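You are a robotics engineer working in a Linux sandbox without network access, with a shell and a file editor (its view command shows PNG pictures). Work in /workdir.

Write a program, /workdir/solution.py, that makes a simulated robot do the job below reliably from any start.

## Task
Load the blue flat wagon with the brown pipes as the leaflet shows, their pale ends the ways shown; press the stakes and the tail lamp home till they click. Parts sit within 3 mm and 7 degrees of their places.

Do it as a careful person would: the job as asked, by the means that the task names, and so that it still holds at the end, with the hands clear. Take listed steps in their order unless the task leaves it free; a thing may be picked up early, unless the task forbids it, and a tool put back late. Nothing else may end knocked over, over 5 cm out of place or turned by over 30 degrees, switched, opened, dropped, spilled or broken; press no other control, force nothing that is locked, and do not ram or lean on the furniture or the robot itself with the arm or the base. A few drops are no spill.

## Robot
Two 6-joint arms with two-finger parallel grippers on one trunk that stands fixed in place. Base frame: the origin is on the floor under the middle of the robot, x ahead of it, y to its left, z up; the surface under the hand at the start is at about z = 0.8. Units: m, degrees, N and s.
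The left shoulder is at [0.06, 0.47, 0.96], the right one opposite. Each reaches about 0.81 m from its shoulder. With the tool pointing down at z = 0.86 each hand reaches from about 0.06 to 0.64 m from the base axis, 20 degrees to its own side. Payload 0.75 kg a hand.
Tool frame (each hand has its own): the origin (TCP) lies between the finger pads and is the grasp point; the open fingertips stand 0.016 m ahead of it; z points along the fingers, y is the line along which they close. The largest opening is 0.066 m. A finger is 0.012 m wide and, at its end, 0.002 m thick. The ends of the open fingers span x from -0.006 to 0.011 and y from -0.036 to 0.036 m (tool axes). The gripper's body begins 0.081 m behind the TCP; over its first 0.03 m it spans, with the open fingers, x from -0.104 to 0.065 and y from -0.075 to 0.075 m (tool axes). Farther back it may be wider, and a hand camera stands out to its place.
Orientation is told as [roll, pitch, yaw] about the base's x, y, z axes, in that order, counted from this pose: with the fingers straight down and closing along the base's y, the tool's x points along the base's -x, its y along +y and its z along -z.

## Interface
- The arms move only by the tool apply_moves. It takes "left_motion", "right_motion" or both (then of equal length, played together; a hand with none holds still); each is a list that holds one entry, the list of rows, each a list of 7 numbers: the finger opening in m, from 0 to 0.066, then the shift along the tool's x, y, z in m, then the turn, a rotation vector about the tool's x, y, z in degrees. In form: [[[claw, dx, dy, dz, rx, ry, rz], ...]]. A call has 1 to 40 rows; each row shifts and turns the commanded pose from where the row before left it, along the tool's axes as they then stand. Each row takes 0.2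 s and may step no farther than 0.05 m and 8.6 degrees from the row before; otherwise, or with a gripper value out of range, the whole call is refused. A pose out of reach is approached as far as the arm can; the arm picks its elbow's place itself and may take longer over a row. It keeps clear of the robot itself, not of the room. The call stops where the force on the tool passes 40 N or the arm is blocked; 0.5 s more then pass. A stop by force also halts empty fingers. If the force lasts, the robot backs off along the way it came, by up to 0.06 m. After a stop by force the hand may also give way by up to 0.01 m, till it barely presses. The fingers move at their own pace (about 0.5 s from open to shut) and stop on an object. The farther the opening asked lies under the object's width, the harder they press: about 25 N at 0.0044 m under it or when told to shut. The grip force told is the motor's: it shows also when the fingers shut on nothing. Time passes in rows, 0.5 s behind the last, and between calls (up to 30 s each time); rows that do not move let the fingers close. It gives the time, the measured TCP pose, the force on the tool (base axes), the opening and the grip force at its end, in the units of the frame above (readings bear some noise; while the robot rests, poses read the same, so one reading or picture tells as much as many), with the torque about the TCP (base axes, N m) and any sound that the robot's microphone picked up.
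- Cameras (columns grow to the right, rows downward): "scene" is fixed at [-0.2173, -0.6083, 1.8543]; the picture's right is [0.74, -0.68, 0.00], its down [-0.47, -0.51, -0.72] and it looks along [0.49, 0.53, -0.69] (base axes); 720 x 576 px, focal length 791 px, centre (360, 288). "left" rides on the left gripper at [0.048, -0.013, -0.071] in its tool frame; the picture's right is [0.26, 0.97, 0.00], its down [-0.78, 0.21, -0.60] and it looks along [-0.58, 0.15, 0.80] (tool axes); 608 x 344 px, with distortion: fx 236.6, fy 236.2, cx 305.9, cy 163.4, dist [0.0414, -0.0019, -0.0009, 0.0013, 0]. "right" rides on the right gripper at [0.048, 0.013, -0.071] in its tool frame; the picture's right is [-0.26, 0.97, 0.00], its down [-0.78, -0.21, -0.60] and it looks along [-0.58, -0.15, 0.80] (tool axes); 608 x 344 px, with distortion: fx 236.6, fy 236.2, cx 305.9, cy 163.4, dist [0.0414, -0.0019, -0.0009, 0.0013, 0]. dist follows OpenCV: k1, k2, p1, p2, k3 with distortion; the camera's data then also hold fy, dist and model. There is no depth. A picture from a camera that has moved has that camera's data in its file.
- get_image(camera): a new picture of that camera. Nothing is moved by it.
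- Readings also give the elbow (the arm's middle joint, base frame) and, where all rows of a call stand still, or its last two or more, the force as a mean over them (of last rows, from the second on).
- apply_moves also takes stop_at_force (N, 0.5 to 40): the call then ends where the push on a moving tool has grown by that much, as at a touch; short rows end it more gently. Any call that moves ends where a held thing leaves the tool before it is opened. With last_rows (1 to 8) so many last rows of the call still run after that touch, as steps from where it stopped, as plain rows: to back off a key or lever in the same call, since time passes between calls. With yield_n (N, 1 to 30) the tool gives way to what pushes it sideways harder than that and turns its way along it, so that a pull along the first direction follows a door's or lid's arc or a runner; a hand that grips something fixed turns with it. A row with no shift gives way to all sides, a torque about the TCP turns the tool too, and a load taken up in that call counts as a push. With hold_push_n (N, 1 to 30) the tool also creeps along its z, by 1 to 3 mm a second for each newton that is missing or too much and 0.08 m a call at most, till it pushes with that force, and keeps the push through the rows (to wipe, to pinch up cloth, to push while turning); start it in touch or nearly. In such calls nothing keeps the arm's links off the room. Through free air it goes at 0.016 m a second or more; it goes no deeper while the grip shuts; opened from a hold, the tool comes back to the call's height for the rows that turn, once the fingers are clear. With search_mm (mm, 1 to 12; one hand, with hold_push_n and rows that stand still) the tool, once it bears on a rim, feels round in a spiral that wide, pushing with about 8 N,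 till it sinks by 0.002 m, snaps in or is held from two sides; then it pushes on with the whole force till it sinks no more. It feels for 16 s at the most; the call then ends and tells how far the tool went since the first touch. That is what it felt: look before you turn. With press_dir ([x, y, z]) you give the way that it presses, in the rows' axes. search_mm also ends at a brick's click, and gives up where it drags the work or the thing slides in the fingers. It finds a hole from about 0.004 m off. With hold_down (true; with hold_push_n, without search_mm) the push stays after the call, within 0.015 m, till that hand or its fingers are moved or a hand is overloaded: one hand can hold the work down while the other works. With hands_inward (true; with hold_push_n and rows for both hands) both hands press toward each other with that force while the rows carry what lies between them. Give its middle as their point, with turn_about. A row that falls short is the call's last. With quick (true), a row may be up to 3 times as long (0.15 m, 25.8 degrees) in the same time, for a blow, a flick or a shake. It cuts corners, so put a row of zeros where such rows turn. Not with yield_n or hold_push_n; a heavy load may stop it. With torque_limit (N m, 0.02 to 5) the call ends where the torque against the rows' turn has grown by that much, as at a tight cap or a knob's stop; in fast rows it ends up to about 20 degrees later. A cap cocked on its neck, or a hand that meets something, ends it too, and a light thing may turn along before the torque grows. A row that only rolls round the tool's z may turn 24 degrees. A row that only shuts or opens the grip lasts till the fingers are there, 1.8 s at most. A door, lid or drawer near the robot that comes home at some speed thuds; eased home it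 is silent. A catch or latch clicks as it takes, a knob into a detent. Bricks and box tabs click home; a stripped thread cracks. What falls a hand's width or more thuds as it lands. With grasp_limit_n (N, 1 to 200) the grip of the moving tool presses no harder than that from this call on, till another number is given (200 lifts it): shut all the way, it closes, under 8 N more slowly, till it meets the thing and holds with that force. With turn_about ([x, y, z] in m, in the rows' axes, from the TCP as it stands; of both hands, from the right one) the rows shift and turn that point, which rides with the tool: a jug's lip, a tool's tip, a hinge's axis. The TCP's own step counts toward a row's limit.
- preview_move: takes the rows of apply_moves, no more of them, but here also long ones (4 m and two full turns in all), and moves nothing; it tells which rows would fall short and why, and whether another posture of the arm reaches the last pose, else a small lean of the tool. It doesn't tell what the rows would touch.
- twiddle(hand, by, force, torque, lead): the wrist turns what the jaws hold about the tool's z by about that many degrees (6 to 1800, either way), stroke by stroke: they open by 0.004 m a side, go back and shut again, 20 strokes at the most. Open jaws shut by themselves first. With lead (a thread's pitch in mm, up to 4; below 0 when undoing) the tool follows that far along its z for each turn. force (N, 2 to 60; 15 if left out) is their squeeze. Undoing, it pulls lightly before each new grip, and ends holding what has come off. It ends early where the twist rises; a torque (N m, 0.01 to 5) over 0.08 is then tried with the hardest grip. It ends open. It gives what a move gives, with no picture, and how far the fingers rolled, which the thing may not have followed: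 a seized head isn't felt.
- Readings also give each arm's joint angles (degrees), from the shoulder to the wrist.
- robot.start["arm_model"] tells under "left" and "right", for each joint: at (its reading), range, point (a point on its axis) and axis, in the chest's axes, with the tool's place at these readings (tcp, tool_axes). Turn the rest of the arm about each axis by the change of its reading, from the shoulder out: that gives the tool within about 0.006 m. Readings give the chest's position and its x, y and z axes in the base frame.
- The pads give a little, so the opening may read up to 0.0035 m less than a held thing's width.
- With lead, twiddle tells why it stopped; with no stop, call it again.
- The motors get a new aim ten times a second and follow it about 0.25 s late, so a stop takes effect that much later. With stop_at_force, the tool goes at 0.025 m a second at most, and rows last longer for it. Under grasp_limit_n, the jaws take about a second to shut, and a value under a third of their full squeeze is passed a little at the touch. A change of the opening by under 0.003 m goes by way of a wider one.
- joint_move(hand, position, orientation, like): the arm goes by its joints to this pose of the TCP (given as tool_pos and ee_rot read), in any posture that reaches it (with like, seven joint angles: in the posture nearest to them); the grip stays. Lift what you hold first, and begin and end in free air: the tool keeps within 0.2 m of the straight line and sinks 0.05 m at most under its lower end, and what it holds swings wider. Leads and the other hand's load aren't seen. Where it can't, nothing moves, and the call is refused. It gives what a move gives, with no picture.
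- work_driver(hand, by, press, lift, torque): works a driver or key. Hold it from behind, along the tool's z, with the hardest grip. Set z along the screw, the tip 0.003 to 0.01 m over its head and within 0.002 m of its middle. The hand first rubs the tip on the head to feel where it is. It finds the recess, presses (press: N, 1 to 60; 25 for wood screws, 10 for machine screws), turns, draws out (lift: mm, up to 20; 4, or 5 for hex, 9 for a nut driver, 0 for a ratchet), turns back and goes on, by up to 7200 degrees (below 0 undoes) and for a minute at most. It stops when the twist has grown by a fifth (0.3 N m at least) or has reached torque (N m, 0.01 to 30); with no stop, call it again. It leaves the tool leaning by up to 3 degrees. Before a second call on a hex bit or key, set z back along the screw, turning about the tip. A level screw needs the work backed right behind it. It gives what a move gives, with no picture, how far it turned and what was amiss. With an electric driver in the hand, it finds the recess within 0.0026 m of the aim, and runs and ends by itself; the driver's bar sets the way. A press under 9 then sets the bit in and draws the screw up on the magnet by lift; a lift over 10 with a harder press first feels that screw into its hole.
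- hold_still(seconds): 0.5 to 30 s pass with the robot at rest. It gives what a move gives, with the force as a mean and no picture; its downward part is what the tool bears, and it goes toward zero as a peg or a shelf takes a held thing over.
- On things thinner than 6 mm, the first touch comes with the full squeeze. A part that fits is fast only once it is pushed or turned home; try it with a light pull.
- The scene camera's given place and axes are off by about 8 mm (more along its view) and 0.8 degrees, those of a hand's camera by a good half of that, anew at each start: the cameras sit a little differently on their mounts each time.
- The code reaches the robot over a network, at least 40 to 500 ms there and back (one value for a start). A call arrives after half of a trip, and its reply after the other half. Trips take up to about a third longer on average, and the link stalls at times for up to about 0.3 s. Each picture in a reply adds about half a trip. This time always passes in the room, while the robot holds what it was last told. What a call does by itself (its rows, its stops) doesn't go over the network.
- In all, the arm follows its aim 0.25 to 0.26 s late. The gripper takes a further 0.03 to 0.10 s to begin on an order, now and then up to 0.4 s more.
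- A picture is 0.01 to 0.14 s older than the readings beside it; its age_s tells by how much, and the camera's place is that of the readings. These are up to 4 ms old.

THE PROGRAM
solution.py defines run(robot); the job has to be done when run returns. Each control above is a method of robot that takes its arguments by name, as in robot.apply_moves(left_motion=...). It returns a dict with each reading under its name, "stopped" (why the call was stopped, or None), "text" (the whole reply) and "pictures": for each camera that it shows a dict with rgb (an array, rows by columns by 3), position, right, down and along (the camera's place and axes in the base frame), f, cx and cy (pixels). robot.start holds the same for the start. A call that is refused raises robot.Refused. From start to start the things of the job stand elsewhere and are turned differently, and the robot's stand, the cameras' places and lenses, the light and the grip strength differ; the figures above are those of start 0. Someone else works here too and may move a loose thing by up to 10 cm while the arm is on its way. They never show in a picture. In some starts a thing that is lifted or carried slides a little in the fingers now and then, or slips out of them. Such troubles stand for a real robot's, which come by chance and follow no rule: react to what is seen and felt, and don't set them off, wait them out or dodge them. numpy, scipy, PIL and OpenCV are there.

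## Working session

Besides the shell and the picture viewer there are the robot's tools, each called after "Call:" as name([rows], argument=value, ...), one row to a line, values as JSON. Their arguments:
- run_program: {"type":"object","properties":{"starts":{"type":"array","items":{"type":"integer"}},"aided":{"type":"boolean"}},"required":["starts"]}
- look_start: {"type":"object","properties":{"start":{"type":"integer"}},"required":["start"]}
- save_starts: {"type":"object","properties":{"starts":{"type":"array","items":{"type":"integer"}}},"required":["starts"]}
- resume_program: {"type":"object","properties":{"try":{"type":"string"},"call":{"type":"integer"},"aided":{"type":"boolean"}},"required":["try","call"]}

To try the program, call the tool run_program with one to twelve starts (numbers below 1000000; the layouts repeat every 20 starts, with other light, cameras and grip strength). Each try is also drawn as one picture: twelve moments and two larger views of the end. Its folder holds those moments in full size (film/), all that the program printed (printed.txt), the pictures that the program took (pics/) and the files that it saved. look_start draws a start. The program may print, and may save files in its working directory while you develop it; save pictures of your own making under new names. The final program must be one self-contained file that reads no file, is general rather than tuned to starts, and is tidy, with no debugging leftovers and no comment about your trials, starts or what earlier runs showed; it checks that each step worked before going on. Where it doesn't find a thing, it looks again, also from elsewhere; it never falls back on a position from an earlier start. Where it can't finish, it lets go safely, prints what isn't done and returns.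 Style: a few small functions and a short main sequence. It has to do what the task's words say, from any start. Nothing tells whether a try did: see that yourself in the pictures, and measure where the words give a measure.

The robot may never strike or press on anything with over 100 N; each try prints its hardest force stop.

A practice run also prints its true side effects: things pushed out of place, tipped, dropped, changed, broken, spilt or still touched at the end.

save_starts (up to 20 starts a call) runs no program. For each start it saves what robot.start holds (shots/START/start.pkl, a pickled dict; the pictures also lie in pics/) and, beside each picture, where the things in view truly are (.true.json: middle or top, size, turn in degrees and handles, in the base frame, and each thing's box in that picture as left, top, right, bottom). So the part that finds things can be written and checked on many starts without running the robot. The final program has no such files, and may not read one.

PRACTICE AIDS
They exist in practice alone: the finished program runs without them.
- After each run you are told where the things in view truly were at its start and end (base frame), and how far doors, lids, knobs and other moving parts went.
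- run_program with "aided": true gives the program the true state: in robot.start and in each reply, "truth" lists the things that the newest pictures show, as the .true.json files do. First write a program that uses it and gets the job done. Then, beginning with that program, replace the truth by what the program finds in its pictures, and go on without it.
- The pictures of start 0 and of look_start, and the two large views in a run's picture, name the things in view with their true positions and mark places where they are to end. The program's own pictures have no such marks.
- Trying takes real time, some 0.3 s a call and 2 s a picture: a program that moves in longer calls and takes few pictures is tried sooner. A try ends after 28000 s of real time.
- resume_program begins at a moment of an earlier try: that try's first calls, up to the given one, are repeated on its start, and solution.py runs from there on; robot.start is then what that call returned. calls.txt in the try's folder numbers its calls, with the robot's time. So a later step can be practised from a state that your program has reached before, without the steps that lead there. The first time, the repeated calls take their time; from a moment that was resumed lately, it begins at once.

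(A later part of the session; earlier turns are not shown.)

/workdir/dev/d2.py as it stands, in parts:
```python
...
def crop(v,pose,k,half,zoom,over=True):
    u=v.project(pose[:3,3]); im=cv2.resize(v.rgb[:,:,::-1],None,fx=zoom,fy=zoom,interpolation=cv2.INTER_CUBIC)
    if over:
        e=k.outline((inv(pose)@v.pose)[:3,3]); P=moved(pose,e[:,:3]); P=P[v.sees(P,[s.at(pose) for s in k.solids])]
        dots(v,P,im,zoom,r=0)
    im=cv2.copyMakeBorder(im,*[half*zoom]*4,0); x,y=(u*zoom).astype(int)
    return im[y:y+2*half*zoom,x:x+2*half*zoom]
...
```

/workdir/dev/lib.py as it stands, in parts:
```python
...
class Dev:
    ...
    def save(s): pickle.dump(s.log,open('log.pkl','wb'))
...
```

Call:
run_program(starts=[260,261,262,263,264,265,266,267,268,269,270,271])

```text
start 260: the program ran to its end; ended at 1513 s after 579 calls; force stops 0; side effects: none; picture: runs/047_start260/film.png
truly, at the start (base frame, m): brown pipe middle [0.33, -0.13, 0.83], turned -90.0 degrees; brown pipe middle [0.377, -0.13, 0.83], turned -90.0 degrees; wooden saddle middle [0.349, 0.04, 0.82], turned -85.0 degrees; brown pipe middle [0.424, -0.13, 0.83], turned -90.0 degrees; brown pipe middle [0.471, -0.13, 0.83], turned -90.0 degrees; wooden saddle middle [0.544, 0.012, 0.82], turned 2.0 degrees; wooden saddle middle [0.396, -0.017, 0.82], turned 89.0 degrees; brown pipe middle [0.518, -0.13, 0.83], turned -90.0 degrees; brown pipe middle [0.565, -0.13, 0.83], turned -90.0 degrees; yellow stake middle [0.35, 0.325, 0.854], turned -90.0 degrees; yellow stake middle [0.35, 0.279, 0.854], turned -90.0 degrees; yellow stake middle [0.35, 0.233, 0.854], turned -90.0 degrees; yellow stake middle [0.35, 0.187, 0.854], turned -90.0 degrees; red tail lamp middle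 [0.361, 0.438, 0.826], turned 168.0 degrees; blue flat wagon middle [0.492, 0.096, 0.855], turned -90.0 degrees; blue flat wagon first wheelset middle [0.492, 0.161, 0.837], turned to -0.0 degrees (shut 0.0, open 360.0)
truly, at the end (base frame, m): brown pipe middle [0.511, 0.096, 0.908], turned 90.0 degrees; brown pipe middle [0.474, 0.096, 0.908], turned 90.0 degrees; wooden saddle middle [0.492, 0.053, 0.925], turned -90.0 degrees; wooden saddle middle [0.492, 0.053, 0.898], turned -90.0 degrees; brown pipe middle [0.511, 0.094, 0.935], turned -90.0 degrees; brown pipe middle [0.474, 0.096, 0.936], turned -90.0 degrees; wooden saddle middle [0.492, 0.137, 0.925], turned 90.0 degrees; wooden saddle middle [0.492, 0.137, 0.898], turned 90.0 degrees; brown pipe middle [0.51, 0.094, 0.881], turned -90.0 degrees; brown pipe middle [0.473, 0.095, 0.881], turned -90.0 degrees; yellow stake middle [0.454, 0.053, 0.906], turned -114.0 degrees; yellow stake middle [0.53, 0.053, 0.906], turned -76.0 degrees; yellow stake middle [0.454, 0.137, 0.906], turned -77.0 degrees; red tail lamp middle [0.492, -0.004, 0.879], turned 167.0 degrees; leaflet middle [0.493, 0.446, 0.947], turned -90.0 degrees; pipe loading board middle [0.447, 0.22, 0.831], turned -90.0 degrees
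truly, parts that move: blue flat wagon first wheelset turns from 0 (shut) to 360 (open) degrees: -0 at the start, -2.5 to -0 on the way, -0.8 at the end; blue flat wagon second wheelset turns from 0 (shut) to 360 (open) degrees: 0 at the start, -1.4 to 3.5 on the way, 0.8 at the end; signal arm turns from 0 (shut) to 45 (open) degrees: -0 at the start, -0 to -0 on the way, -0 at the end; green locomotive second wheelset turns from 0 (shut) to 360 (open) degrees: -0 at the start, -0 to -0 on the way, -0 at the end; signal lever turns from 0 (shut) to 45 (open) degrees: -0 at the start, -0 to -0 on the way, -0 at the end
Setback: the left arm was stopped (stopped in row 3 (left hand): the held thing left the tool; the commanded pose is now the measured one).
Setback: the saddle could only be drawn aside.
1513 579 373

start 261: the program ran to its end; ended at 1221 s after 497 calls; force stops 0; side effects: none; picture: runs/047_start261/film.png
truly, at the start (base frame, m): brown pipe middle [0.33, -0.13, 0.83], turned -90.0 degrees; brown pipe middle [0.377, -0.13, 0.83], turned -90.0 degrees; wooden saddle middle [0.403, 0.135, 0.82], turned -76.0 degrees; wooden saddle middle [0.331, 0.097, 0.82], turned 176.0 degrees; brown pipe middle [0.424, -0.13, 0.83], turned -90.0 degrees; brown pipe middle [0.471, -0.13, 0.83], turned -90.0 degrees; wooden saddle middle [0.364, 0.032, 0.82], turned -90.0 degrees; wooden saddle middle [0.578, 0.051, 0.82], turned 154.0 degrees; brown pipe middle [0.518, -0.13, 0.83], turned -90.0 degrees; brown pipe middle [0.565, -0.13, 0.83], turned -90.0 degrees; yellow stake middle [0.35, 0.325, 0.854], turned -90.0 degrees; yellow stake middle [0.35, 0.279, 0.854], turned -90.0 degrees; yellow stake middle [0.35, 0.233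, 0.854], turned -90.0 degrees; yellow stake middle [0.35, 0.187, 0.854], turned -90.0 degrees; red tail lamp middle [0.332, 0.457, 0.826], turned 41.0 degrees; blue flat wagon middle [0.492, 0.096, 0.855], turned -90.0 degrees
truly, at the end (base frame, m): brown pipe middle [0.51, 0.095, 0.881], turned -90.0 degrees; brown pipe middle [0.473, 0.093, 0.881], turned -90.0 degrees; wooden saddle middle [0.492, 0.137, 0.925], turned -90.0 degrees; wooden saddle middle [0.492, 0.137, 0.898], turned -90.0 degrees; brown pipe middle [0.51, 0.095, 0.908], turned 90.0 degrees; brown pipe middle [0.473, 0.094, 0.908], turned 90.0 degrees; wooden saddle middle [0.492, 0.053, 0.925], turned -90.0 degrees; wooden saddle middle [0.492, 0.053, 0.898], turned -90.0 degrees; brown pipe middle [0.474, 0.096, 0.935], turned -90.0 degrees; brown pipe middle [0.511, 0.094, 0.935], turned -90.0 degrees; yellow stake middle [0.454, 0.053, 0.906], turned -114.0 degrees; yellow stake middle [0.53, 0.137, 0.906], turned -116.0 degrees; yellow stake middle [0.53, 0.053, 0.906], turned -98.0 degrees; yellow stake middle [0.454, 0.137, 0.906], turned -78.0 degrees; red tail lamp middle [0.492, -0.004, 0.879], turned -22.0 degrees; leaflet middle [0.493, 0.446, 0.947], turned -90.0 degrees
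truly, parts that move: signal arm turns from 0 (shut) to 45 (open) degrees: -0 at the start, -0 to -0 on the way, -0 at the end; blue flat wagon second wheelset turns from 0 (shut) to 360 (open) degrees: 0 at the start, -2.1 to 2.9 on the way, -0.2 at the end; green locomotive second wheelset turns from 0 (shut) to 360 (open) degrees: -0 at the start, -0 to -0 on the way, -0 at the end; signal lever turns from 0 (shut) to 45 (open) degrees: -0 at the start, -0 to -0 on the way, -0 at the end
Setback: the fingers did not get the saddle.
1221 497 160

start 262: the program ran to its end; ended at 1424 s after 586 calls; force stops 0; side effects: none; picture: runs/047_start262/film.png
truly, at the start (base frame, m): brown pipe middle [0.38, -0.08, 0.83], turned -90.0 degrees; brown pipe middle [0.427, -0.08, 0.83], turned -90.0 degrees; wooden saddle middle [0.429, 0.189, 0.82], turned -122.0 degrees; wooden saddle middle [0.414, 0.13, 0.82], turned -90.0 degrees; brown pipe middle [0.474, -0.08, 0.83], turned -90.0 degrees; brown pipe middle [0.521, -0.08, 0.83], turned -90.0 degrees; wooden saddle middle [0.426, 0.071, 0.82], turned 76.0 degrees; wooden saddle middle [0.414, 0.034, 0.82], turned -90.0 degrees; brown pipe middle [0.568, -0.08, 0.83], turned -90.0 degrees; brown pipe middle [0.615, -0.08, 0.83], turned -90.0 degrees; yellow stake middle [0.4, 0.375, 0.854], turned -90.0 degrees; yellow stake middle [0.4, 0.329, 0.854], turned -90.0 degrees; yellow stake middle [0.4, 0.283, 0.854], turned -90.0 degrees; yellow stake middle [0.4, 0.237, 0.854], turned -90.0 degrees; red tail lamp middle [0.391, 0.45, 0.826], turned 25.0 degrees; pipe loading board middle [0.497, 0.27, 0.831], turned -90.0 degrees
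truly, at the end (base frame, m): brown pipe middle [0.561, 0.144, 0.881], turned -90.0 degrees; brown pipe middle [0.524, 0.145, 0.881], turned -90.0 degrees; wooden saddle middle [0.543, 0.103, 0.898], turned -90.0 degrees; wooden saddle middle [0.542, 0.187, 0.925], turned -90.0 degrees; brown pipe middle [0.561, 0.145, 0.908], turned 90.0 degrees; brown pipe middle [0.524, 0.144, 0.908], turned 90.0 degrees; wooden saddle middle [0.543, 0.187, 0.898], turned 90.0 degrees; wooden saddle middle [0.542, 0.104, 0.925], turned -90.0 degrees; brown pipe middle [0.56, 0.148, 0.935], turned -90.0 degrees; brown pipe middle [0.523, 0.147, 0.935], turned -90.0 degrees; yellow stake middle [0.504, 0.104, 0.906], turned -114.0 degrees; yellow stake middle [0.505, 0.188, 0.906], turned -102.0 degrees; yellow stake middle [0.581, 0.187, 0.906], turned -66.0 degrees; yellow stake middle [0.58, 0.103, 0.906], turned -115.0 degrees; red tail lamp middle [0.542, 0.047, 0.879], turned -24.0 degrees; leaflet middle [0.543, 0.496, 0.947], turned -90.0 degrees
truly, parts that move: signal arm turns from 0 (shut) to 45 (open) degrees: -0 at the start, -0 to -0 on the way, -0 at the end; blue flat wagon second wheelset turns from 0 (shut) to 360 (open) degrees: 0 at the start, -2.2 to 1.6 on the way, -2.2 at the end; signal lever turns from 0 (shut) to 45 (open) degrees: -0 at the start, -0 to -0 on the way, -0 at the end
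Setback: the saddle is not where it was.
1424 586 104

start 263: the program ran to its end; ended at 1108 s after 494 calls; force stops 0; side effects: none; picture: runs/047_start263/film.png
truly, at the start (base frame, m): brown pipe middle [0.28, -0.13, 0.83], turned -90.0 degrees; brown pipe middle [0.327, -0.13, 0.83], turned -90.0 degrees; wooden saddle middle [0.346, 0.174, 0.82], turned 163.0 degrees; wooden saddle middle [0.314, 0.08, 0.82], turned -90.0 degrees; brown pipe middle [0.374, -0.13, 0.83], turned -90.0 degrees; brown pipe middle [0.421, -0.13, 0.83], turned -90.0 degrees; wooden saddle middle [0.314, 0.032, 0.82], turned -90.0 degrees; wooden saddle middle [0.314, -0.016, 0.82], turned -90.0 degrees; brown pipe middle [0.468, -0.13, 0.83], turned -90.0 degrees; brown pipe middle [0.515, -0.13, 0.83], turned -90.0 degrees; yellow stake middle [0.3, 0.325, 0.854], turned -90.0 degrees; yellow stake middle [0.3, 0.279, 0.854], turned -90.0 degrees; yellow stake middle [0.3, 0.233, 0.854], turned -90.0 degrees; yellow stake middle [0.3, 0.187, 0.854], turned -90.0 degrees; red tail lamp middle [0.314, 0.362, 0.826], turned -169.0 degrees; blue flat wagon middle [0.442, 0.096, 0.855], turned -90.0 degrees
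truly, at the end (base frame, m): brown pipe middle [0.46, 0.095, 0.881], turned -90.0 degrees; brown pipe middle [0.423, 0.096, 0.882], turned -90.0 degrees; wooden saddle middle [0.441, 0.137, 0.898], turned -89.0 degrees; brown pipe middle [0.423, 0.094, 0.908], turned 91.0 degrees; wooden saddle middle [0.441, 0.138, 0.925], turned -90.0 degrees; wooden saddle middle [0.442, 0.054, 0.898], turned -90.0 degrees; brown pipe middle [0.423, 0.096, 0.935], turned -90.0 degrees; brown pipe middle [0.46, 0.097, 0.935], turned -90.0 degrees; yellow stake middle [0.404, 0.053, 0.906], turned -102.0 degrees; yellow stake middle [0.404, 0.137, 0.906], turned -88.0 degrees; red tail lamp middle [0.442, -0.004, 0.879], turned -160.0 degrees; leaflet middle [0.443, 0.446, 0.947], turned -90.0 degrees; pipe loading board middle [0.397, 0.22, 0.831], turned -90.0 degrees; signal arm middle [0.561, -0.158, 1.0], turned to -0.0 degrees (shut 0.0, open 45.0); blue flat wagon first wheelset middle [0.442, 0.161, 0.837], turned to -1.8 degrees (shut 0.0, open 360.0); blue flat wagon middle [0.442, 0.097, 0.855], turned -90.0 degrees
truly, parts that move: signal arm turns from 0 (shut) to 45 (open) degrees: -0 at the start, -0 to -0 on the way, -0 at the end; signal lever turns from 0 (shut) to 45 (open) degrees: -0 at the start, -0 to -0 on the way, -0 at the end; blue flat wagon first wheelset turns from 0 (shut) to 360 (open) degrees: 0 at the start, -1.8 to 0 on the way, -1.8 at the end; blue flat wagon second wheelset turns from 0 (shut) to 360 (open) degrees: -2.3 at the start, -2.4 to 1.1 on the way, -2.4 at the end; boom knob turns from 0 (shut) to 90 (open) degrees: 0 at the start, 0 to 0 on the way, 0 at the end; stick knob turns from 0 (shut) to 90 (open) degrees: 0 at the start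, 0 to 0 on the way, 0 at the end; green locomotive coupling loop turns from 0 (shut) to 50 (open) degrees: -0 at the start, -0 to -0 on the way, -0 at the end
Setback: the fingers did not get the lamp.
1108 494 103

start 264: the program ran to its end; ended at 1120 s after 448 calls; force stops 0; side effects: none; picture: runs/047_start264/film.png
truly, at the start (base frame, m): brown pipe middle [0.33, -0.13, 0.83], turned -90.0 degrees; brown pipe middle [0.377, -0.13, 0.83], turned -90.0 degrees; wooden saddle middle [0.364, 0.128, 0.82], turned -90.0 degrees; wooden saddle middle [0.364, 0.08, 0.82], turned -90.0 degrees; brown pipe middle [0.424, -0.13, 0.83], turned -90.0 degrees; brown pipe middle [0.471, -0.13, 0.83], turned -90.0 degrees; wooden saddle middle [0.404, 0.036, 0.82], turned 93.0 degrees; wooden saddle middle [0.364, -0.016, 0.82], turned -90.0 degrees; brown pipe middle [0.518, -0.13, 0.83], turned -90.0 degrees; brown pipe middle [0.565, -0.13, 0.83], turned -90.0 degrees; yellow stake middle [0.35, 0.325, 0.854], turned -90.0 degrees; yellow stake middle [0.35, 0.279, 0.854], turned -90.0 degrees; yellow stake middle [0.35, 0.233, 0.854], turned -90.0 degrees; yellow stake middle [0.35, 0.187, 0.854], turned -90.0 degrees; red tail lamp middle [0.358, 0.455, 0.826], turned -8.0 degrees; blue flat wagon middle [0.492, 0.096, 0.855], turned -90.0 degrees
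truly, at the end (base frame, m): brown pipe middle [0.511, 0.096, 0.881], turned -90.0 degrees; brown pipe middle [0.474, 0.095, 0.881], turned -90.0 degrees; wooden saddle middle [0.493, 0.054, 0.925], turned -90.0 degrees; wooden saddle middle [0.493, 0.137, 0.898], turned -90.0 degrees; brown pipe middle [0.511, 0.095, 0.908], turned 90.0 degrees; brown pipe middle [0.474, 0.095, 0.908], turned 90.0 degrees; wooden saddle middle [0.493, 0.138, 0.925], turned 90.0 degrees; wooden saddle middle [0.493, 0.054, 0.898], turned -90.0 degrees; brown pipe middle [0.474, 0.095, 0.935], turned -90.0 degrees; brown pipe middle [0.511, 0.095, 0.935], turned -90.0 degrees; yellow stake middle [0.455, 0.053, 0.906], turned -89.0 degrees; yellow stake middle [0.531, 0.137, 0.906], turned -115.0 degrees; yellow stake middle [0.455, 0.137, 0.906], turned -90.0 degrees; yellow stake middle [0.531, 0.053, 0.906], turned -113.0 degrees; red tail lamp middle [0.493, -0.004, 0.879], turned -23.0 degrees; leaflet middle [0.493, 0.446, 0.947], turned -90.0 degrees
truly, parts that move: blue flat wagon first wheelset turns from 0 (shut) to 360 (open) degrees: -0 at the start, -0.3 to 1.3 on the way, -0.3 at the end; blue flat wagon second wheelset turns from 0 (shut) to 360 (open) degrees: 0 at the start, -2.2 to 2.4 on the way, -1.6 at the end; signal arm turns from 0 (shut) to 45 (open) degrees: -0 at the start, -0 to -0 on the way, -0 at the end; signal lever turns from 0 (shut) to 45 (open) degrees: -0 at the start, -0 to -0 on the way, -0 at the end
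1120 448 92

start 265: the program ran to its end; ended at 1089 s after 459 calls; force stops 0; side effects: none; picture: runs/047_start265/film.png
truly, at the start (base frame, m): brown pipe middle [0.28, -0.13, 0.83], turned -90.0 degrees; brown pipe middle [0.327, -0.13, 0.83], turned -90.0 degrees; wooden saddle middle [0.307, 0.46, 0.82], turned -9.0 degrees; wooden saddle middle [0.314, 0.08, 0.82], turned -90.0 degrees; brown pipe middle [0.374, -0.13, 0.83], turned -90.0 degrees; brown pipe middle [0.421, -0.13, 0.83], turned -90.0 degrees; wooden saddle middle [0.314, 0.032, 0.82], turned -90.0 degrees; wooden saddle middle [0.314, -0.016, 0.82], turned -90.0 degrees; brown pipe middle [0.468, -0.13, 0.83], turned -90.0 degrees; brown pipe middle [0.515, -0.13, 0.83], turned -90.0 degrees; yellow stake middle [0.3, 0.325, 0.854], turned -90.0 degrees; yellow stake middle [0.3, 0.279, 0.854], turned -90.0 degrees; yellow stake middle [0.3, 0.233, 0.854], turned -90.0 degrees; yellow stake middle [0.3, 0.187, 0.854], turned -90.0 degrees; red tail lamp middle [0.36, 0.204, 0.826], turned 172.0 degrees; blue flat wagon middle [0.442, 0.096, 0.855], turned -90.0 degrees
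truly, at the end (base frame, m): brown pipe middle [0.461, 0.097, 0.882], turned -90.0 degrees; brown pipe middle [0.424, 0.094, 0.881], turned -90.0 degrees; wooden saddle middle [0.443, 0.054, 0.925], turned 90.0 degrees; wooden saddle middle [0.443, 0.138, 0.898], turned -90.0 degrees; brown pipe middle [0.462, 0.094, 0.908], turned 90.0 degrees; brown pipe middle [0.425, 0.095, 0.908], turned 90.0 degrees; wooden saddle middle [0.443, 0.138, 0.925], turned -90.0 degrees; wooden saddle middle [0.443, 0.054, 0.898], turned -90.0 degrees; brown pipe middle [0.425, 0.094, 0.935], turned -90.0 degrees; brown pipe middle [0.462, 0.096, 0.935], turned -90.0 degrees; yellow stake middle [0.405, 0.053, 0.906], turned -102.0 degrees; yellow stake middle [0.481, 0.054, 0.906], turned -102.0 degrees; yellow stake middle [0.481, 0.138, 0.906], turned -95.0 degrees; yellow stake middle [0.405, 0.137, 0.906], turned -89.0 degrees; red tail lamp middle [0.443, -0.003, 0.879], turned -126.0 degrees; leaflet middle [0.443, 0.446, 0.947], turned -90.0 degrees
truly, parts that move: signal arm turns from 0 (shut) to 45 (open) degrees: -0 at the start, -0 to -0 on the way, -0 at the end; blue flat wagon second wheelset turns from 0 (shut) to 360 (open) degrees: 2.5 at the start, -1.8 to 2.5 on the way, 1.1 at the end; signal lever turns from 0 (shut) to 45 (open) degrees: -0 at the start, -0 to -0 on the way, -0 at the end; boom knob turns from 0 (shut) to 90 (open) degrees: 0 at the start, 0 to 0 on the way, 0 at the end
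Setback: the fingers did not get the saddle.
1089 459 99

start 266: the program ran to its end; ended at 1224 s after 449 calls; force stops 0; side effects: none; picture: runs/047_start266/film.png
truly, at the start (base frame, m): brown pipe middle [0.33, -0.13, 0.83], turned -90.0 degrees; brown pipe middle [0.377, -0.13, 0.83], turned -90.0 degrees; wooden saddle middle [0.366, 0.115, 0.82], turned 81.0 degrees; wooden saddle middle [0.364, 0.08, 0.82], turned -90.0 degrees; brown pipe middle [0.424, -0.13, 0.83], turned -90.0 degrees; brown pipe middle [0.471, -0.13, 0.83], turned -90.0 degrees; wooden saddle middle [0.565, 0.018, 0.82], turned 36.0 degrees; wooden saddle middle [0.349, 0.018, 0.82], turned -100.0 degrees; brown pipe middle [0.518, -0.13, 0.83], turned -90.0 degrees; brown pipe middle [0.565, -0.13, 0.83], turned -90.0 degrees; yellow stake middle [0.35, 0.325, 0.854], turned -90.0 degrees; yellow stake middle [0.35, 0.279, 0.854], turned -90.0 degrees; yellow stake middle [0.35, 0.233, 0.854], turned -90.0 degrees; yellow stake middle [0.35, 0.187, 0.854], turned -90.0 degrees; red tail lamp middle [0.35, 0.38, 0.826], turned -90.0 degrees; blue flat wagon first wheelset middle [0.492, 0.161, 0.837], turned to -0.0 degrees (shut 0.0, open 360.0)
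truly, at the end (base frame, m): brown pipe middle [0.511, 0.094, 0.882], turned -90.0 degrees; brown pipe middle [0.474, 0.094, 0.881], turned -90.0 degrees; wooden saddle middle [0.493, 0.137, 0.898], turned 90.0 degrees; wooden saddle middle [0.493, 0.137, 0.925], turned -90.0 degrees; brown pipe middle [0.512, 0.095, 0.908], turned 90.0 degrees; brown pipe middle [0.475, 0.094, 0.908], turned 90.0 degrees; wooden saddle middle [0.493, 0.053, 0.925], turned -90.0 degrees; wooden saddle middle [0.493, 0.053, 0.898], turned -90.0 degrees; brown pipe middle [0.475, 0.096, 0.935], turned -90.0 degrees; brown pipe middle [0.512, 0.096, 0.935], turned -90.0 degrees; yellow stake middle [0.454, 0.053, 0.906], turned -87.0 degrees; yellow stake middle [0.53, 0.053, 0.906], turned -76.0 degrees; yellow stake middle [0.531, 0.137, 0.906], turned -102.0 degrees; yellow stake middle [0.455, 0.137, 0.906], turned -76.0 degrees; red tail lamp middle [0.492, -0.004, 0.879], turned -60.0 degrees; leaflet middle [0.493, 0.446, 0.947], turned -90.0 degrees
truly, parts that move: blue flat wagon first wheelset turns from 0 (shut) to 360 (open) degrees: -0 at the start, -2.3 to -0 on the way, -0.1 at the end; blue flat wagon second wheelset turns from 0 (shut) to 360 (open) degrees: 0 at the start, -1.5 to 3.4 on the way, 0.7 at the end; signal lever turns from 0 (shut) to 45 (open) degrees: -0 at the start, -0 to -0 on the way, -0 at the end
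Setback: the fingers did not get the lamp.
1224 449 154

start 267: the program ran to its end; ended at 1063 s after 413 calls; force stops 0; side effects: none; picture: runs/047_start267/film.png
truly, at the start (base frame, m): brown pipe middle [0.33, -0.13, 0.83], turned -90.0 degrees; brown pipe middle [0.377, -0.13, 0.83], turned -90.0 degrees; wooden saddle middle [0.378, 0.139, 0.82], turned -124.0 degrees; wooden saddle middle [0.364, 0.08, 0.82], turned -90.0 degrees; brown pipe middle [0.424, -0.13, 0.83], turned -90.0 degrees; brown pipe middle [0.471, -0.13, 0.83], turned -90.0 degrees; wooden saddle middle [0.364, 0.032, 0.82], turned -90.0 degrees; wooden saddle middle [0.577, 0.09, 0.82], turned -9.0 degrees; brown pipe middle [0.518, -0.13, 0.83], turned -90.0 degrees; brown pipe middle [0.566, -0.042, 0.828], turned -91.0 degrees; yellow stake middle [0.35, 0.325, 0.854], turned -90.0 degrees; yellow stake middle [0.35, 0.279, 0.854], turned -90.0 degrees; yellow stake middle [0.35, 0.233, 0.854], turned -90.0 degrees; yellow stake middle [0.35, 0.187, 0.854], turned -90.0 degrees; red tail lamp middle [0.384, 0.208, 0.826], turned -70.0 degrees; blue flat wagon middle [0.492, 0.096, 0.855], turned -90.0 degrees
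truly, at the end (base frame, m): brown pipe middle [0.51, 0.096, 0.881], turned -90.0 degrees; brown pipe middle [0.473, 0.095, 0.882], turned -90.0 degrees; wooden saddle middle [0.493, 0.053, 0.898], turned -90.0 degrees; wooden saddle middle [0.493, 0.136, 0.925], turned -90.0 degrees; brown pipe middle [0.511, 0.095, 0.908], turned 90.0 degrees; brown pipe middle [0.474, 0.094, 0.908], turned 90.0 degrees; wooden saddle middle [0.492, 0.053, 0.925], turned -90.0 degrees; wooden saddle middle [0.492, 0.137, 0.898], turned 90.0 degrees; brown pipe middle [0.511, 0.094, 0.935], turned -90.0 degrees; brown pipe middle [0.474, 0.095, 0.935], turned -90.0 degrees; yellow stake middle [0.454, 0.053, 0.906], turned -114.0 degrees; yellow stake middle [0.53, 0.137, 0.906], turned -115.0 degrees; yellow stake middle [0.53, 0.053, 0.906], turned -127.0 degrees; yellow stake middle [0.454, 0.137, 0.906], turned -91.0 degrees; red tail lamp middle [0.492, -0.004, 0.879], turned -1.0 degrees; leaflet middle [0.493, 0.446, 0.947], turned -90.0 degrees
truly, parts that move: signal arm turns from 0 (shut) to 45 (open) degrees: -0 at the start, -0 to -0 on the way, -0 at the end; blue flat wagon second wheelset turns from 0 (shut) to 360 (open) degrees: 0 at the start, 0 to 3 on the way, 1.2 at the end; signal lever turns from 0 (shut) to 45 (open) degrees: -0 at the start, -0 to -0 on the way, -0 at the end
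1062 413 99

start 268: the program ran to its end; ended at 1260 s after 533 calls; force stops 0; side effects: none; picture: runs/047_start268/film.png
truly, at the start (base frame, m): brown pipe middle [0.38, -0.03, 0.83], turned -90.0 degrees; brown pipe middle [0.427, -0.03, 0.83], turned -90.0 degrees; wooden saddle middle [0.479, 0.26, 0.82], turned -160.0 degrees; brown pipe middle [0.474, -0.03, 0.83], turned -90.0 degrees; brown pipe middle [0.521, -0.03, 0.83], turned -90.0 degrees; wooden saddle middle [0.398, 0.214, 0.82], turned -46.0 degrees; wooden saddle middle [0.388, 0.083, 0.82], turned -108.0 degrees; brown pipe middle [0.568, -0.03, 0.83], turned -90.0 degrees; brown pipe middle [0.615, -0.03, 0.83], turned -90.0 degrees; yellow stake middle [0.4, 0.425, 0.854], turned -90.0 degrees; yellow stake middle [0.4, 0.379, 0.854], turned -90.0 degrees; yellow stake middle [0.4, 0.333, 0.854], turned -90.0 degrees; yellow stake middle [0.4, 0.287, 0.854], turned -90.0 degrees; red tail lamp middle [0.38, 0.518, 0.826], turned 18.0 degrees; leaflet middle [0.543, 0.546, 0.947], turned -90.0 degrees; pipe loading board middle [0.497, 0.32, 0.831], turned -90.0 degrees
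truly, at the end (base frame, m): brown pipe middle [0.561, 0.195, 0.881], turned -90.0 degrees; brown pipe middle [0.524, 0.194, 0.881], turned -90.0 degrees; wooden saddle middle [0.542, 0.236, 0.925], turned -90.0 degrees; wooden saddle middle [0.543, 0.236, 0.898], turned -90.0 degrees; brown pipe middle [0.561, 0.194, 0.908], turned 90.0 degrees; brown pipe middle [0.524, 0.196, 0.908], turned 90.0 degrees; wooden saddle middle [0.542, 0.153, 0.925], turned -90.0 degrees; wooden saddle middle [0.543, 0.152, 0.898], turned -90.0 degrees; brown pipe middle [0.56, 0.194, 0.935], turned -90.0 degrees; brown pipe middle [0.523, 0.193, 0.935], turned -90.0 degrees; yellow stake middle [0.504, 0.153, 0.906], turned -126.0 degrees; yellow stake middle [0.58, 0.152, 0.906], turned -114.0 degrees; yellow stake middle [0.504, 0.237, 0.906], turned -90.0 degrees; red tail lamp middle [0.542, 0.095, 0.879], turned -42.0 degrees; leaflet middle [0.543, 0.546, 0.947], turned -90.0 degrees; pipe loading board middle [0.497, 0.32, 0.831], turned -90.0 degrees
truly, parts that move: blue flat wagon second wheelset turns from 0 (shut) to 360 (open) degrees: 0 at the start, -2.1 to 2.8 on the way, 2.5 at the end; blue flat wagon first wheelset turns from 0 (shut) to 360 (open) degrees: -0 at the start, -2.7 to 2 on the way, 0.7 at the end; signal arm turns from 0 (shut) to 45 (open) degrees: -0 at the start, -0 to -0 on the way, -0 at the end; green locomotive second wheelset turns from 0 (shut) to 360 (open) degrees: -0 at the start, -0 to -0 on the way, -0 at the end; signal lever turns from 0 (shut) to 45 (open) degrees: -0 at the start, -0 to -0 on the way, -0 at the end
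1260 533 136

start 269: the program ran to its end; ended at 1065 s after 463 calls; force stops 0; side effects: none; picture: runs/047_start269/film.png
truly, at the start (base frame, m): brown pipe middle [0.28, -0.13, 0.83], turned -90.0 degrees; brown pipe middle [0.327, -0.13, 0.83], turned -90.0 degrees; wooden saddle middle [0.386, 0.013, 0.82], turned -1.0 degrees; wooden saddle middle [0.314, 0.08, 0.82], turned -90.0 degrees; brown pipe middle [0.374, -0.13, 0.83], turned -90.0 degrees; brown pipe middle [0.421, -0.13, 0.83], turned -90.0 degrees; wooden saddle middle [0.314, 0.032, 0.82], turned -90.0 degrees; wooden saddle middle [0.314, -0.016, 0.82], turned -90.0 degrees; brown pipe middle [0.468, -0.13, 0.83], turned -90.0 degrees; brown pipe middle [0.515, -0.13, 0.83], turned -90.0 degrees; yellow stake middle [0.3, 0.325, 0.854], turned -90.0 degrees; yellow stake middle [0.3, 0.279, 0.854], turned -90.0 degrees; yellow stake middle [0.3, 0.233, 0.854], turned -90.0 degrees; yellow stake middle [0.3, 0.187, 0.854], turned -90.0 degrees; red tail lamp middle [0.353, 0.17, 0.826], turned 172.0 degrees; blue flat wagon middle [0.442, 0.096, 0.855], turned -90.0 degrees
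truly, at the end (base frame, m): brown pipe middle [0.461, 0.095, 0.881], turned -90.0 degrees; brown pipe middle [0.424, 0.095, 0.881], turned -90.0 degrees; wooden saddle middle [0.443, 0.053, 0.898], turned 90.0 degrees; wooden saddle middle [0.443, 0.137, 0.898], turned -90.0 degrees; brown pipe middle [0.461, 0.095, 0.908], turned 90.0 degrees; brown pipe middle [0.424, 0.096, 0.908], turned 90.0 degrees; wooden saddle middle [0.443, 0.053, 0.925], turned -90.0 degrees; wooden saddle middle [0.443, 0.137, 0.925], turned -90.0 degrees; brown pipe middle [0.425, 0.094, 0.935], turned -90.0 degrees; brown pipe middle [0.462, 0.096, 0.935], turned -90.0 degrees; yellow stake middle [0.405, 0.053, 0.906], turned -114.0 degrees; yellow stake middle [0.481, 0.137, 0.906], turned -83.0 degrees; red tail lamp middle [0.443, -0.004, 0.879], turned -178.0 degrees; leaflet middle [0.443, 0.446, 0.947], turned -90.0 degrees; pipe loading board middle [0.397, 0.22, 0.831], turned -90.0 degrees; signal arm middle [0.561, -0.158, 1.0], turned to -0.0 degrees (shut 0.0, open 45.0)
truly, parts that move: blue flat wagon second wheelset turns from 0 (shut) to 360 (open) degrees: 0 at the start, -1.8 to 3.3 on the way, 3 at the end; signal arm turns from 0 (shut) to 45 (open) degrees: -0 at the start, -0 to -0 on the way, -0 at the end; signal lever turns from 0 (shut) to 45 (open) degrees: -0 at the start, -0 to -0 on the way, -0 at the end
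Setback: the right arm was stopped (stopped in row 13 (right hand): the held thing left the tool; the commanded pose is now the measured one).
Setback: the right arm was stopped (stopped in row 15 (right hand): the held thing left the tool; the commanded pose is now the measured one).
1065 463 125

start 270: the program ran to its end; ended at 1066 s after 457 calls; force stops 0; side effects: none; picture: runs/047_start270/film.png
truly, at the start (base frame, m): brown pipe middle [0.28, -0.13, 0.83], turned -90.0 degrees; brown pipe middle [0.327, -0.13, 0.83], turned -90.0 degrees; wooden saddle middle [0.519, 0.091, 0.82], turned -16.0 degrees; wooden saddle middle [0.303, 0.118, 0.82], turned -156.0 degrees; brown pipe middle [0.374, -0.13, 0.83], turned -90.0 degrees; brown pipe middle [0.421, -0.13, 0.83], turned -90.0 degrees; wooden saddle middle [0.314, 0.032, 0.82], turned -90.0 degrees; wooden saddle middle [0.314, -0.016, 0.82], turned -90.0 degrees; brown pipe middle [0.468, -0.13, 0.83], turned -90.0 degrees; brown pipe middle [0.515, -0.13, 0.83], turned -90.0 degrees; yellow stake middle [0.3, 0.325, 0.854], turned -90.0 degrees; yellow stake middle [0.3, 0.279, 0.854], turned -90.0 degrees; yellow stake middle [0.3, 0.233, 0.854], turned -90.0 degrees; yellow stake middle [0.3, 0.187, 0.854], turned -90.0 degrees; red tail lamp middle [0.35, 0.125, 0.826], turned -48.0 degrees; blue flat wagon middle [0.442, 0.096, 0.855], turned -90.0 degrees
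truly, at the end (base frame, m): brown pipe middle [0.46, 0.095, 0.882], turned -90.0 degrees; brown pipe middle [0.423, 0.095, 0.882], turned -90.0 degrees; wooden saddle middle [0.442, 0.137, 0.925], turned 90.0 degrees; wooden saddle middle [0.442, 0.053, 0.898], turned -90.0 degrees; brown pipe middle [0.461, 0.093, 0.909], turned 90.0 degrees; brown pipe middle [0.424, 0.094, 0.908], turned 90.0 degrees; wooden saddle middle [0.441, 0.053, 0.925], turned -90.0 degrees; wooden saddle middle [0.442, 0.137, 0.898], turned -90.0 degrees; brown pipe middle [0.423, 0.096, 0.935], turned -90.0 degrees; brown pipe middle [0.46, 0.095, 0.935], turned -90.0 degrees; yellow stake middle [0.404, 0.137, 0.906], turned -67.0 degrees; yellow stake middle [0.404, 0.053, 0.906], turned -113.0 degrees; yellow stake middle [0.48, 0.053, 0.906], turned -89.0 degrees; red tail lamp middle [0.442, -0.004, 0.879], turned -37.0 degrees; leaflet middle [0.443, 0.446, 0.947], turned -90.0 degrees; pipe loading board middle [0.397, 0.22, 0.831], turned -90.0 degrees
truly, parts that move: signal arm turns from 0 (shut) to 45 (open) degrees: -0 at the start, -0 to -0 on the way, -0 at the end; blue flat wagon second wheelset turns from 0 (shut) to 360 (open) degrees: 2.9 at the start, -2.1 to 2.9 on the way, -1.2 at the end; signal lever turns from 0 (shut) to 45 (open) degrees: -0 at the start, -0 to -0 on the way, -0 at the end; blue flat wagon first wheelset turns from 0 (shut) to 360 (open) degrees: -1.1 at the start, -1.1 to -1.1 on the way, -1.1 at the end
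1066 457 109

start 271: the program ran to its end; ended at 1466 s after 564 calls; force stops 0; side effects: none; picture: runs/047_start271/film.png
truly, at the start (base frame, m): brown pipe middle [0.43, -0.13, 0.83], turned -90.0 degrees; brown pipe middle [0.477, -0.13, 0.83], turned -90.0 degrees; wooden saddle middle [0.433, 0.137, 0.82], turned 100.0 degrees; wooden saddle middle [0.464, 0.08, 0.82], turned -90.0 degrees; brown pipe middle [0.524, -0.13, 0.83], turned -90.0 degrees; brown pipe middle [0.571, -0.13, 0.83], turned -90.0 degrees; wooden saddle middle [0.464, 0.032, 0.82], turned -90.0 degrees; wooden saddle middle [0.464, -0.016, 0.82], turned -90.0 degrees; brown pipe middle [0.618, -0.13, 0.83], turned -90.0 degrees; brown pipe middle [0.665, -0.13, 0.83], turned -90.0 degrees; yellow stake middle [0.45, 0.325, 0.854], turned -90.0 degrees; yellow stake middle [0.45, 0.279, 0.854], turned -90.0 degrees; yellow stake middle [0.45, 0.233, 0.854], turned -90.0 degrees; yellow stake middle [0.45, 0.187, 0.854], turned -90.0 degrees; red tail lamp middle [0.475, 0.466, 0.826], turned 26.0 degrees; blue flat wagon middle [0.592, 0.096, 0.855], turned -90.0 degrees
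truly, at the end (base frame, m): brown pipe middle [0.611, 0.093, 0.881], turned -90.0 degrees; brown pipe middle [0.573, 0.094, 0.881], turned -90.0 degrees; wooden saddle middle [0.593, 0.052, 0.925], turned 90.0 degrees; wooden saddle middle [0.592, 0.137, 0.898], turned -90.0 degrees; brown pipe middle [0.611, 0.094, 0.908], turned 90.0 degrees; brown pipe middle [0.573, 0.095, 0.908], turned 90.0 degrees; wooden saddle middle [0.593, 0.136, 0.925], turned -90.0 degrees; wooden saddle middle [0.592, 0.052, 0.898], turned -90.0 degrees; brown pipe middle [0.611, 0.094, 0.935], turned -90.0 degrees; brown pipe middle [0.574, 0.093, 0.935], turned -90.0 degrees; yellow stake middle [0.554, 0.136, 0.906], turned -98.0 degrees; yellow stake middle [0.63, 0.052, 0.906], turned 138.0 degrees; yellow stake middle [0.554, 0.052, 0.906], turned -98.0 degrees; leaflet middle [0.593, 0.446, 0.947], turned -90.0 degrees; pipe loading board middle [0.547, 0.22, 0.831], turned -90.0 degrees
truly, parts that move: signal arm turns from 0 (shut) to 45 (open) degrees: -0 at the start, -0 to -0 on the way, -0 at the end; blue flat wagon second wheelset turns from 0 (shut) to 360 (open) degrees: -0.9 at the start, -4.5 to 0.5 on the way, 0.3 at the end; signal lever turns from 0 (shut) to 45 (open) degrees: -0 at the start, -0 to -0 on the way, -0 at the end
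1466 564 114
```

```bash
cd /workdir; cat dev/lg.sh; ls runs/047_start262 | head -20; grep -n "inspect\|stock\|plan pipe" runs/047_start262/log.txt | tail -22 | cut -c1-170
```

```text
#!/bin/bash
# lg.sh run [from] [to]: compact log
awk -v a=${2:-0} -v b=${3:-99999} '$1>=a && $1<=b' /workdir/runs/$1/log.txt | grep -Ev "${X:- (view|wagon|calibrated|search|fingers|settled|lifted) }" | sed -E "s/apply_moves \{'heard': '([a-z ]*)'\}.*/\1/; s/([0-9]\.[0-9])0\b/\1/g; s/\.0\b//g; s/\b0\././g; s/ None//; s/^([0-9]+) [0-9]+ /\1 /" | cut -c1-${W:-150}
calls.txt
film
film.png
log.txt
notes.pkl
pics
printed.txt
solution.py
343:361 910 inspect left saddle [0.64 -0.45 -0.61] [-0.00 -0.20 -0.49] 0.61 0.78
344:361 910 plan pipe right plain 6.78 False [0.69 0.00 -3.94] [26.42 -225.51 15.88] [-162.00 -224.00 16.00] [0.00 1.00 0.00]
355:379 959 inspect right pipe [0.24 0.14 0.43] [-0.07 0.00 0.33] 0.75 1.00
356:379 959 plan pipe left plain 1.47 True [-0.00 0.00 0.00] [-161.76 -223.86 16.43] [19.00 0.00 120.80] [-0.00 1.00 -0.00]
373:400 1010 inspect left pipe [-1.94 -2.49 1.28] [0.84 0.01 0.21] 0.44 0.61
374:400 1010 plan pipe left plain 1.22 True [0.00 0.00 0.00] [19.00 -2.49 120.80] [19.00 0.00 120.80] [-0.00 1.00 -0.00]
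383:415 1044 inspect left pipe [-0.79 1.62 0.66] [-0.05 0.00 0.33] 0.71 1.00
384:415 1044 plan pipe right plain 7.70 False [0.69 0.00 -3.94] [73.46 -225.41 16.55] [-162.00 -224.00 16.00] [0.00 1.00 0.00]
395:437 1100 inspect right pipe [0.28 -0.08 0.32] [-0.06 0.00 0.42] 0.75 1.00
396:437 1100 plan pipe left plain 1.43 True [-0.00 0.00 0.00] [-161.72 -224.08 16.32] [-19.00 0.00 120.80] [-0.00 1.00 -0.00]
415:464 1158 inspect left pipe [-0.27 2.77 0.11] [0.07 0.00 0.41] 0.62 0.85
416:464 1158 plan pipe left plain 0.76 True [0.00 0.00 0.00] [-19.00 2.77 120.80] [-19.00 0.00 120.80] [-0.00 1.00 -0.00]
426:480 1191 inspect left pipe [0.17 -0.02 0.76] [-0.01 0.00 -0.54] 0.63 0.84
438:501 1238 inspect left lamp [-1.47 1.41 0.08] [-0.23 -0.03 -0.00] 0.76 1.00
458:527 1302 inspect left pipe [-1.02 2.74 0.45] [-0.38 0.00 0.31] 0.70 1.00
459:527 1302 plan pipe left plain 4.01 True [-1.37 0.00 3.76] [19.00 2.74 120.80] [19.00 0.00 120.80] [-0.00 1.00 -0.00]
468:546 1341 inspect left pipe [-2.17 4.27 0.42] [1.34 0.02 -0.52] 0.50 0.61
469:546 1341 plan pipe left plain 4.00 True [-1.37 0.00 3.76] [19.00 4.27 120.80] [19.00 0.00 120.80] [-0.00 1.00 -0.00]
478:562 1372 inspect left pipe [-1.29 1.61 0.27] [0.65 0.00 -0.20] 0.55 0.61
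481:564 1376 inspect left pipe [-0.07 2.56 0.86] [-0.17 0.02 -1.43] 0.67 0.80
482:564 1376 plan pipe left plain 0.76 True [0.00 0.00 0.00] [-19.00 2.56 120.80] [-19.00 0.00 120.80] [-0.00 1.00 -0.00]
494:585 1416 inspect left pipe [0.15 1.48 0.34] [-0.01 0.01 -1.13] 0.65 0.84
```

View /workdir/runs/047_start271/film.png

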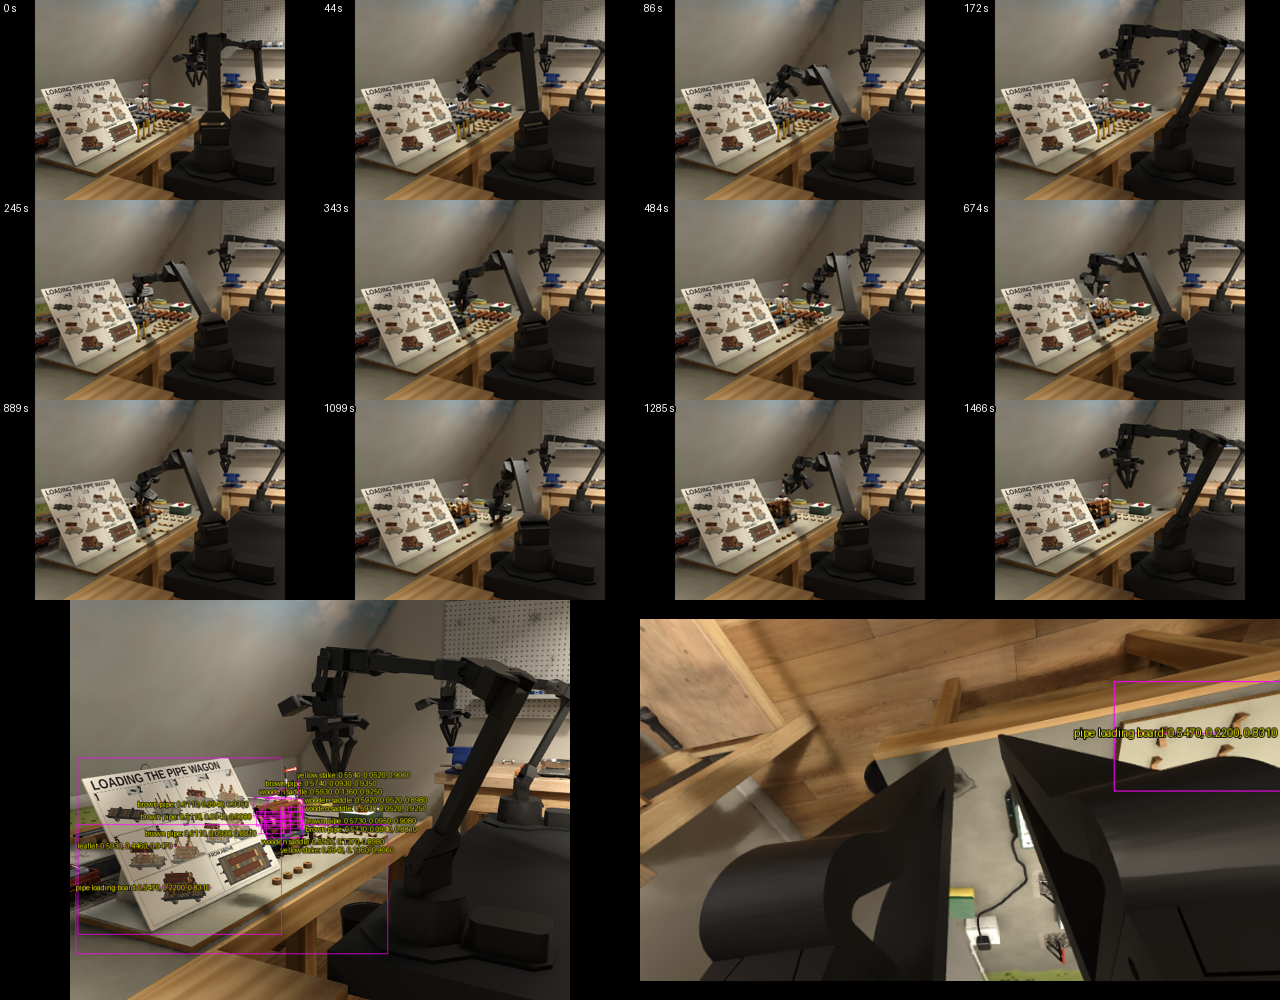

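```bash
cd /workdir; for r in 260 261 262 263 264 265 266 267 268 269 270 271; do echo -n "$r snaps: "; grep -c "snap" runs/047_start$r/log.txt; done; tail -40 runs/047_start271/log.txt | grep -E "snap|inspect|plan|view" | cut -c1-120; echo; tail -22 runs/047_start263/log.txt | grep -E "snap|inspect|plan|view" | cut -c1-120; ls runs/047_start271/pics | tail -6; ls runs/047_start263/pics | tail -4
```

```text
260 snaps: 5
261 snaps: 5
262 snaps: 5
263 snaps: 5
264 snaps: 5
265 snaps: 5
266 snaps: 5
267 snaps: 5
268 snaps: 5
269 snaps: 5
270 snaps: 5
271 snaps: 5
512 1333 view left [-176.19 399.77 176.53] [0.63 -0.26 -0.73]
525 1362 view left [-180.47 -1.93 201.72] [0.34 0.02 -0.94]
525 1362 inspect left lamp [-0.69 1.44 -0.01] [-0.11 0.31 -0.00] 0.76 1.00
525 1362 plan lamp right plain 4.03 True [0.86 0.00 1.67] [-170.69 -6.56 11.99] [0.00 -99.00 64.40] [-0.00 1.00 0.00]
529 1376 view right [-224.45 -145.94 110.65] [0.45 0.87 -0.22]
537 1394 view right [-66.02 -159.59 117.53] [0.76 0.61 -0.21]
539 1397 view right [-65.54 -160.17 111.16] [0.76 0.61 -0.20]
541 1404 reply apply_moves {'heard': 'snap'} ['heard: snap']
547 1422 view left [-17.47 -28.88 264.59] [0.14 0.13 -0.98]
547 1422 inspect left pipe [0.77 0.05 0.22] [-0.49 0.00 -0.48] 0.54 0.71
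549 1425 view left [-62.79 -50.20 262.84] [0.21 0.29 -0.93]
549 1425 inspect left pipe [0.91 2.38 1.21] [-0.19 0.00 0.27] 0.54 0.95
549 1425 plan pipe left plain 1.87 True [-0.00 0.00 0.00] [-19.00 2.38 120.80] [-19.00 0.00 120.80] [-0.00 1.00 -0.00]
552 1436 view left [-87.25 101.65 247.71] [0.37 -0.81 -0.45]
563 1457 view left [-39.38 -14.27 265.22] [-0.15 -0.24 -0.96]
563 1457 inspect left pipe [0.34 -0.86 0.61] [-0.22 0.01 0.82] 0.63 0.82

469 1048 plan lamp right plain 1.52 True [1.33 0.00 0.90] [-170.41 -7.00 12.06] [0.00 -99.00 64.40] [-0.00 1.00 0.00]
473 1061 view right [-219.34 -105.71 155.00] [0.40 0.75 -0.53]
482 1079 view right [-37.86 -164.72 149.27] [0.40 0.74 -0.55]
484 1081 view right [-38.32 -163.69 145.32] [0.40 0.74 -0.54]
486 1087 reply apply_moves {'heard': 'snap'} ['heard: snap']
491 1100 view right [12.98 -57.70 269.87] [-0.01 -0.22 -0.98]
491 1100 inspect right pipe [-2.30 1.56 0.65] [0.72 0.01 -0.53] 0.70 0.49
493 1102 view right [-32.75 -49.91 307.13] [0.02 -0.29 -0.96]
493 1102 inspect right pipe [-0.07 0.59 0.03] [0.14 0.00 0.17] 0.74 0.52
606_left.json
606_left.png
610_left.json
610_left.png
621_left.json
621_left.png
541_right.json
541_right.png
543_right.json
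543_right.png
```

```bash
cd /workdir; python - <<'E'
from PIL import Image
import glob
ims=[]
for f in ['runs/047_start271/pics/606_left.png','runs/047_start271/pics/621_left.png','runs/047_start263/pics/541_right.png','runs/047_start263/pics/543_right.png']:
    im=Image.open(f).convert('RGB'); ims.append(im.crop((150,0,460,230)).resize((620,460),Image.LANCZOS))
out=Image.new('RGB',(1240,920))
for i,im in enumerate(ims): out.paste(im,((i%2)*620,(i//2)*460))
out.save('/tmp/a.png')
E
ls runs/047_start262/pics | tail -14 | grep png; sed -n 455,500p runs/047_start262/log.txt | cut -c1-150
```

```text
585_left.png
601_left.png
605_left.png
618_left.png
620_left.png
623_left.png
641_left.png
521 1285 lower [-4.00] [1.77 0.16 -0.51] [-1.30 -0.90 6.70]
527 1302 view left [9.32 -45.37 273.80] [-0.03 0.23 -0.97]
527 1302 local [0.68 0.47 0.29 0.19 0.21 -0.06] 104.83 0.50
527 1302 inspect left pipe [-1.02 2.74 0.45] [-0.38 0.00 0.31] 0.70 1.00
527 1302 plan pipe left plain 4.01 True [-1.37 0.00 3.76] [19.00 2.74 120.80] [19.00 0.00 120.80] [-0.00 1.00 -0.00]
530 1314 view left [-21.69 100.02 259.24] [0.26 -0.82 -0.51]
530 1314 before pipe [-0.16 -0.84 0.33] 0.53 0.74
538 1327 came 4 [1.40 0.43 0.83] [0.49 0.01 1.31]
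539 1329 gripped 21.30 [-0.98 0.70 -0.40] [5.60 -2.90 0.30]
540 1330 slide -1.90 [-0.28 0.55 -1.50] [-6.80 4.10 -0.60]
541 1331 slide -1.90 [0.53 0.14 0.42] [7.10 -4.40 0.90]
546 1341 view left [-2.54 -14.70 265.96] [-0.09 -0.42 -0.91]
546 1341 local [0.29 0.04 -0.43 -0.17 0.26 -0.19] 62.02 0.36
546 1341 inspect left pipe [-2.17 4.27 0.42] [1.34 0.02 -0.52] 0.50 0.61
546 1341 plan pipe left plain 4.00 True [-1.37 0.00 3.76] [19.00 4.27 120.80] [19.00 0.00 120.80] [-0.00 1.00 -0.00]
549 1348 view left [-22.21 102.02 259.93] [0.25 -0.82 -0.52]
549 1348 before pipe [-0.46 0.23 0.17] 0.52 0.74
554 1358 came 2 [-0.05 0.59 -0.67] [-0.05 0.59 -0.67]
555 1360 gripped 21.30 [-0.14 0.43 0.38] [1.90 -0.70 -0.60]
556 1361 slide -4.51 [-0.46 -0.64 -0.89] [-6.20 4.60 -0.10]
557 1363 slide -4.51 [-0.37 -0.14 0.30] [7.00 -2.60 -0.10]
562 1372 view left [-2.75 -13.79 264.72] [-0.09 -0.41 -0.91]
562 1372 local [0.27 0.07 -0.38 -0.16 0.29 -0.32] 59.67 0.36
562 1372 inspect left pipe [-1.29 1.61 0.27] [0.65 0.00 -0.20] 0.55 0.61
564 1376 view left [-26.42 -39.60 267.62] [-0.24 -0.15 -0.96]
564 1376 local [0.66 0.17 -0.37 0.20 0.28 -0.09] 127.84 0.51
564 1376 inspect left pipe [-0.07 2.56 0.86] [-0.17 0.02 -1.43] 0.67 0.80
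564 1376 plan pipe left plain 0.76 True [0.00 0.00 0.00] [-19.00 2.56 120.80] [-19.00 0.00 120.80] [-0.00 1.00 -0.00]
567 1385 view left [-62.25 71.98 270.58] [0.29 -0.71 -0.64]
567 1385 before pipe [0.70 -0.15 -0.25] 0.54 0.72
574 1397 came 4 [-0.45 -0.52 1.17] [-0.45 -0.52 1.17]
575 1399 gripped 20.90 [0.45 1.42 -1.17] [5.40 -3.90 0.50]
576 1400 slide -2.41 [-1.30 -1.51 -0.29] [-5.50 4.60 -0.10]
577 1401 slide -2.41 [-2.32 1.30 -0.62] [-3.90 4.00 -1.20]
578 1403 slide -2.41 [-1.82 1.11 0.19] [6.80 -4.80 0.40]
579 1404 slide -2.41 [-0.11 0.63 0.49] [6.20 -4.60 0.30]
580 1406 slide -2.41 [0.90 -0.59 0.60] [5.70 -3.90 0.30]
585 1416 view left [-24.89 -41.03 270.73] [-0.24 -0.16 -0.96]
585 1416 local [0.55 0.23 0.00 0.25 0.25 -0.08] 132.17 0.53
585 1416 inspect left pipe [0.15 1.48 0.34] [-0.01 0.01 -1.13] 0.65 0.84
```

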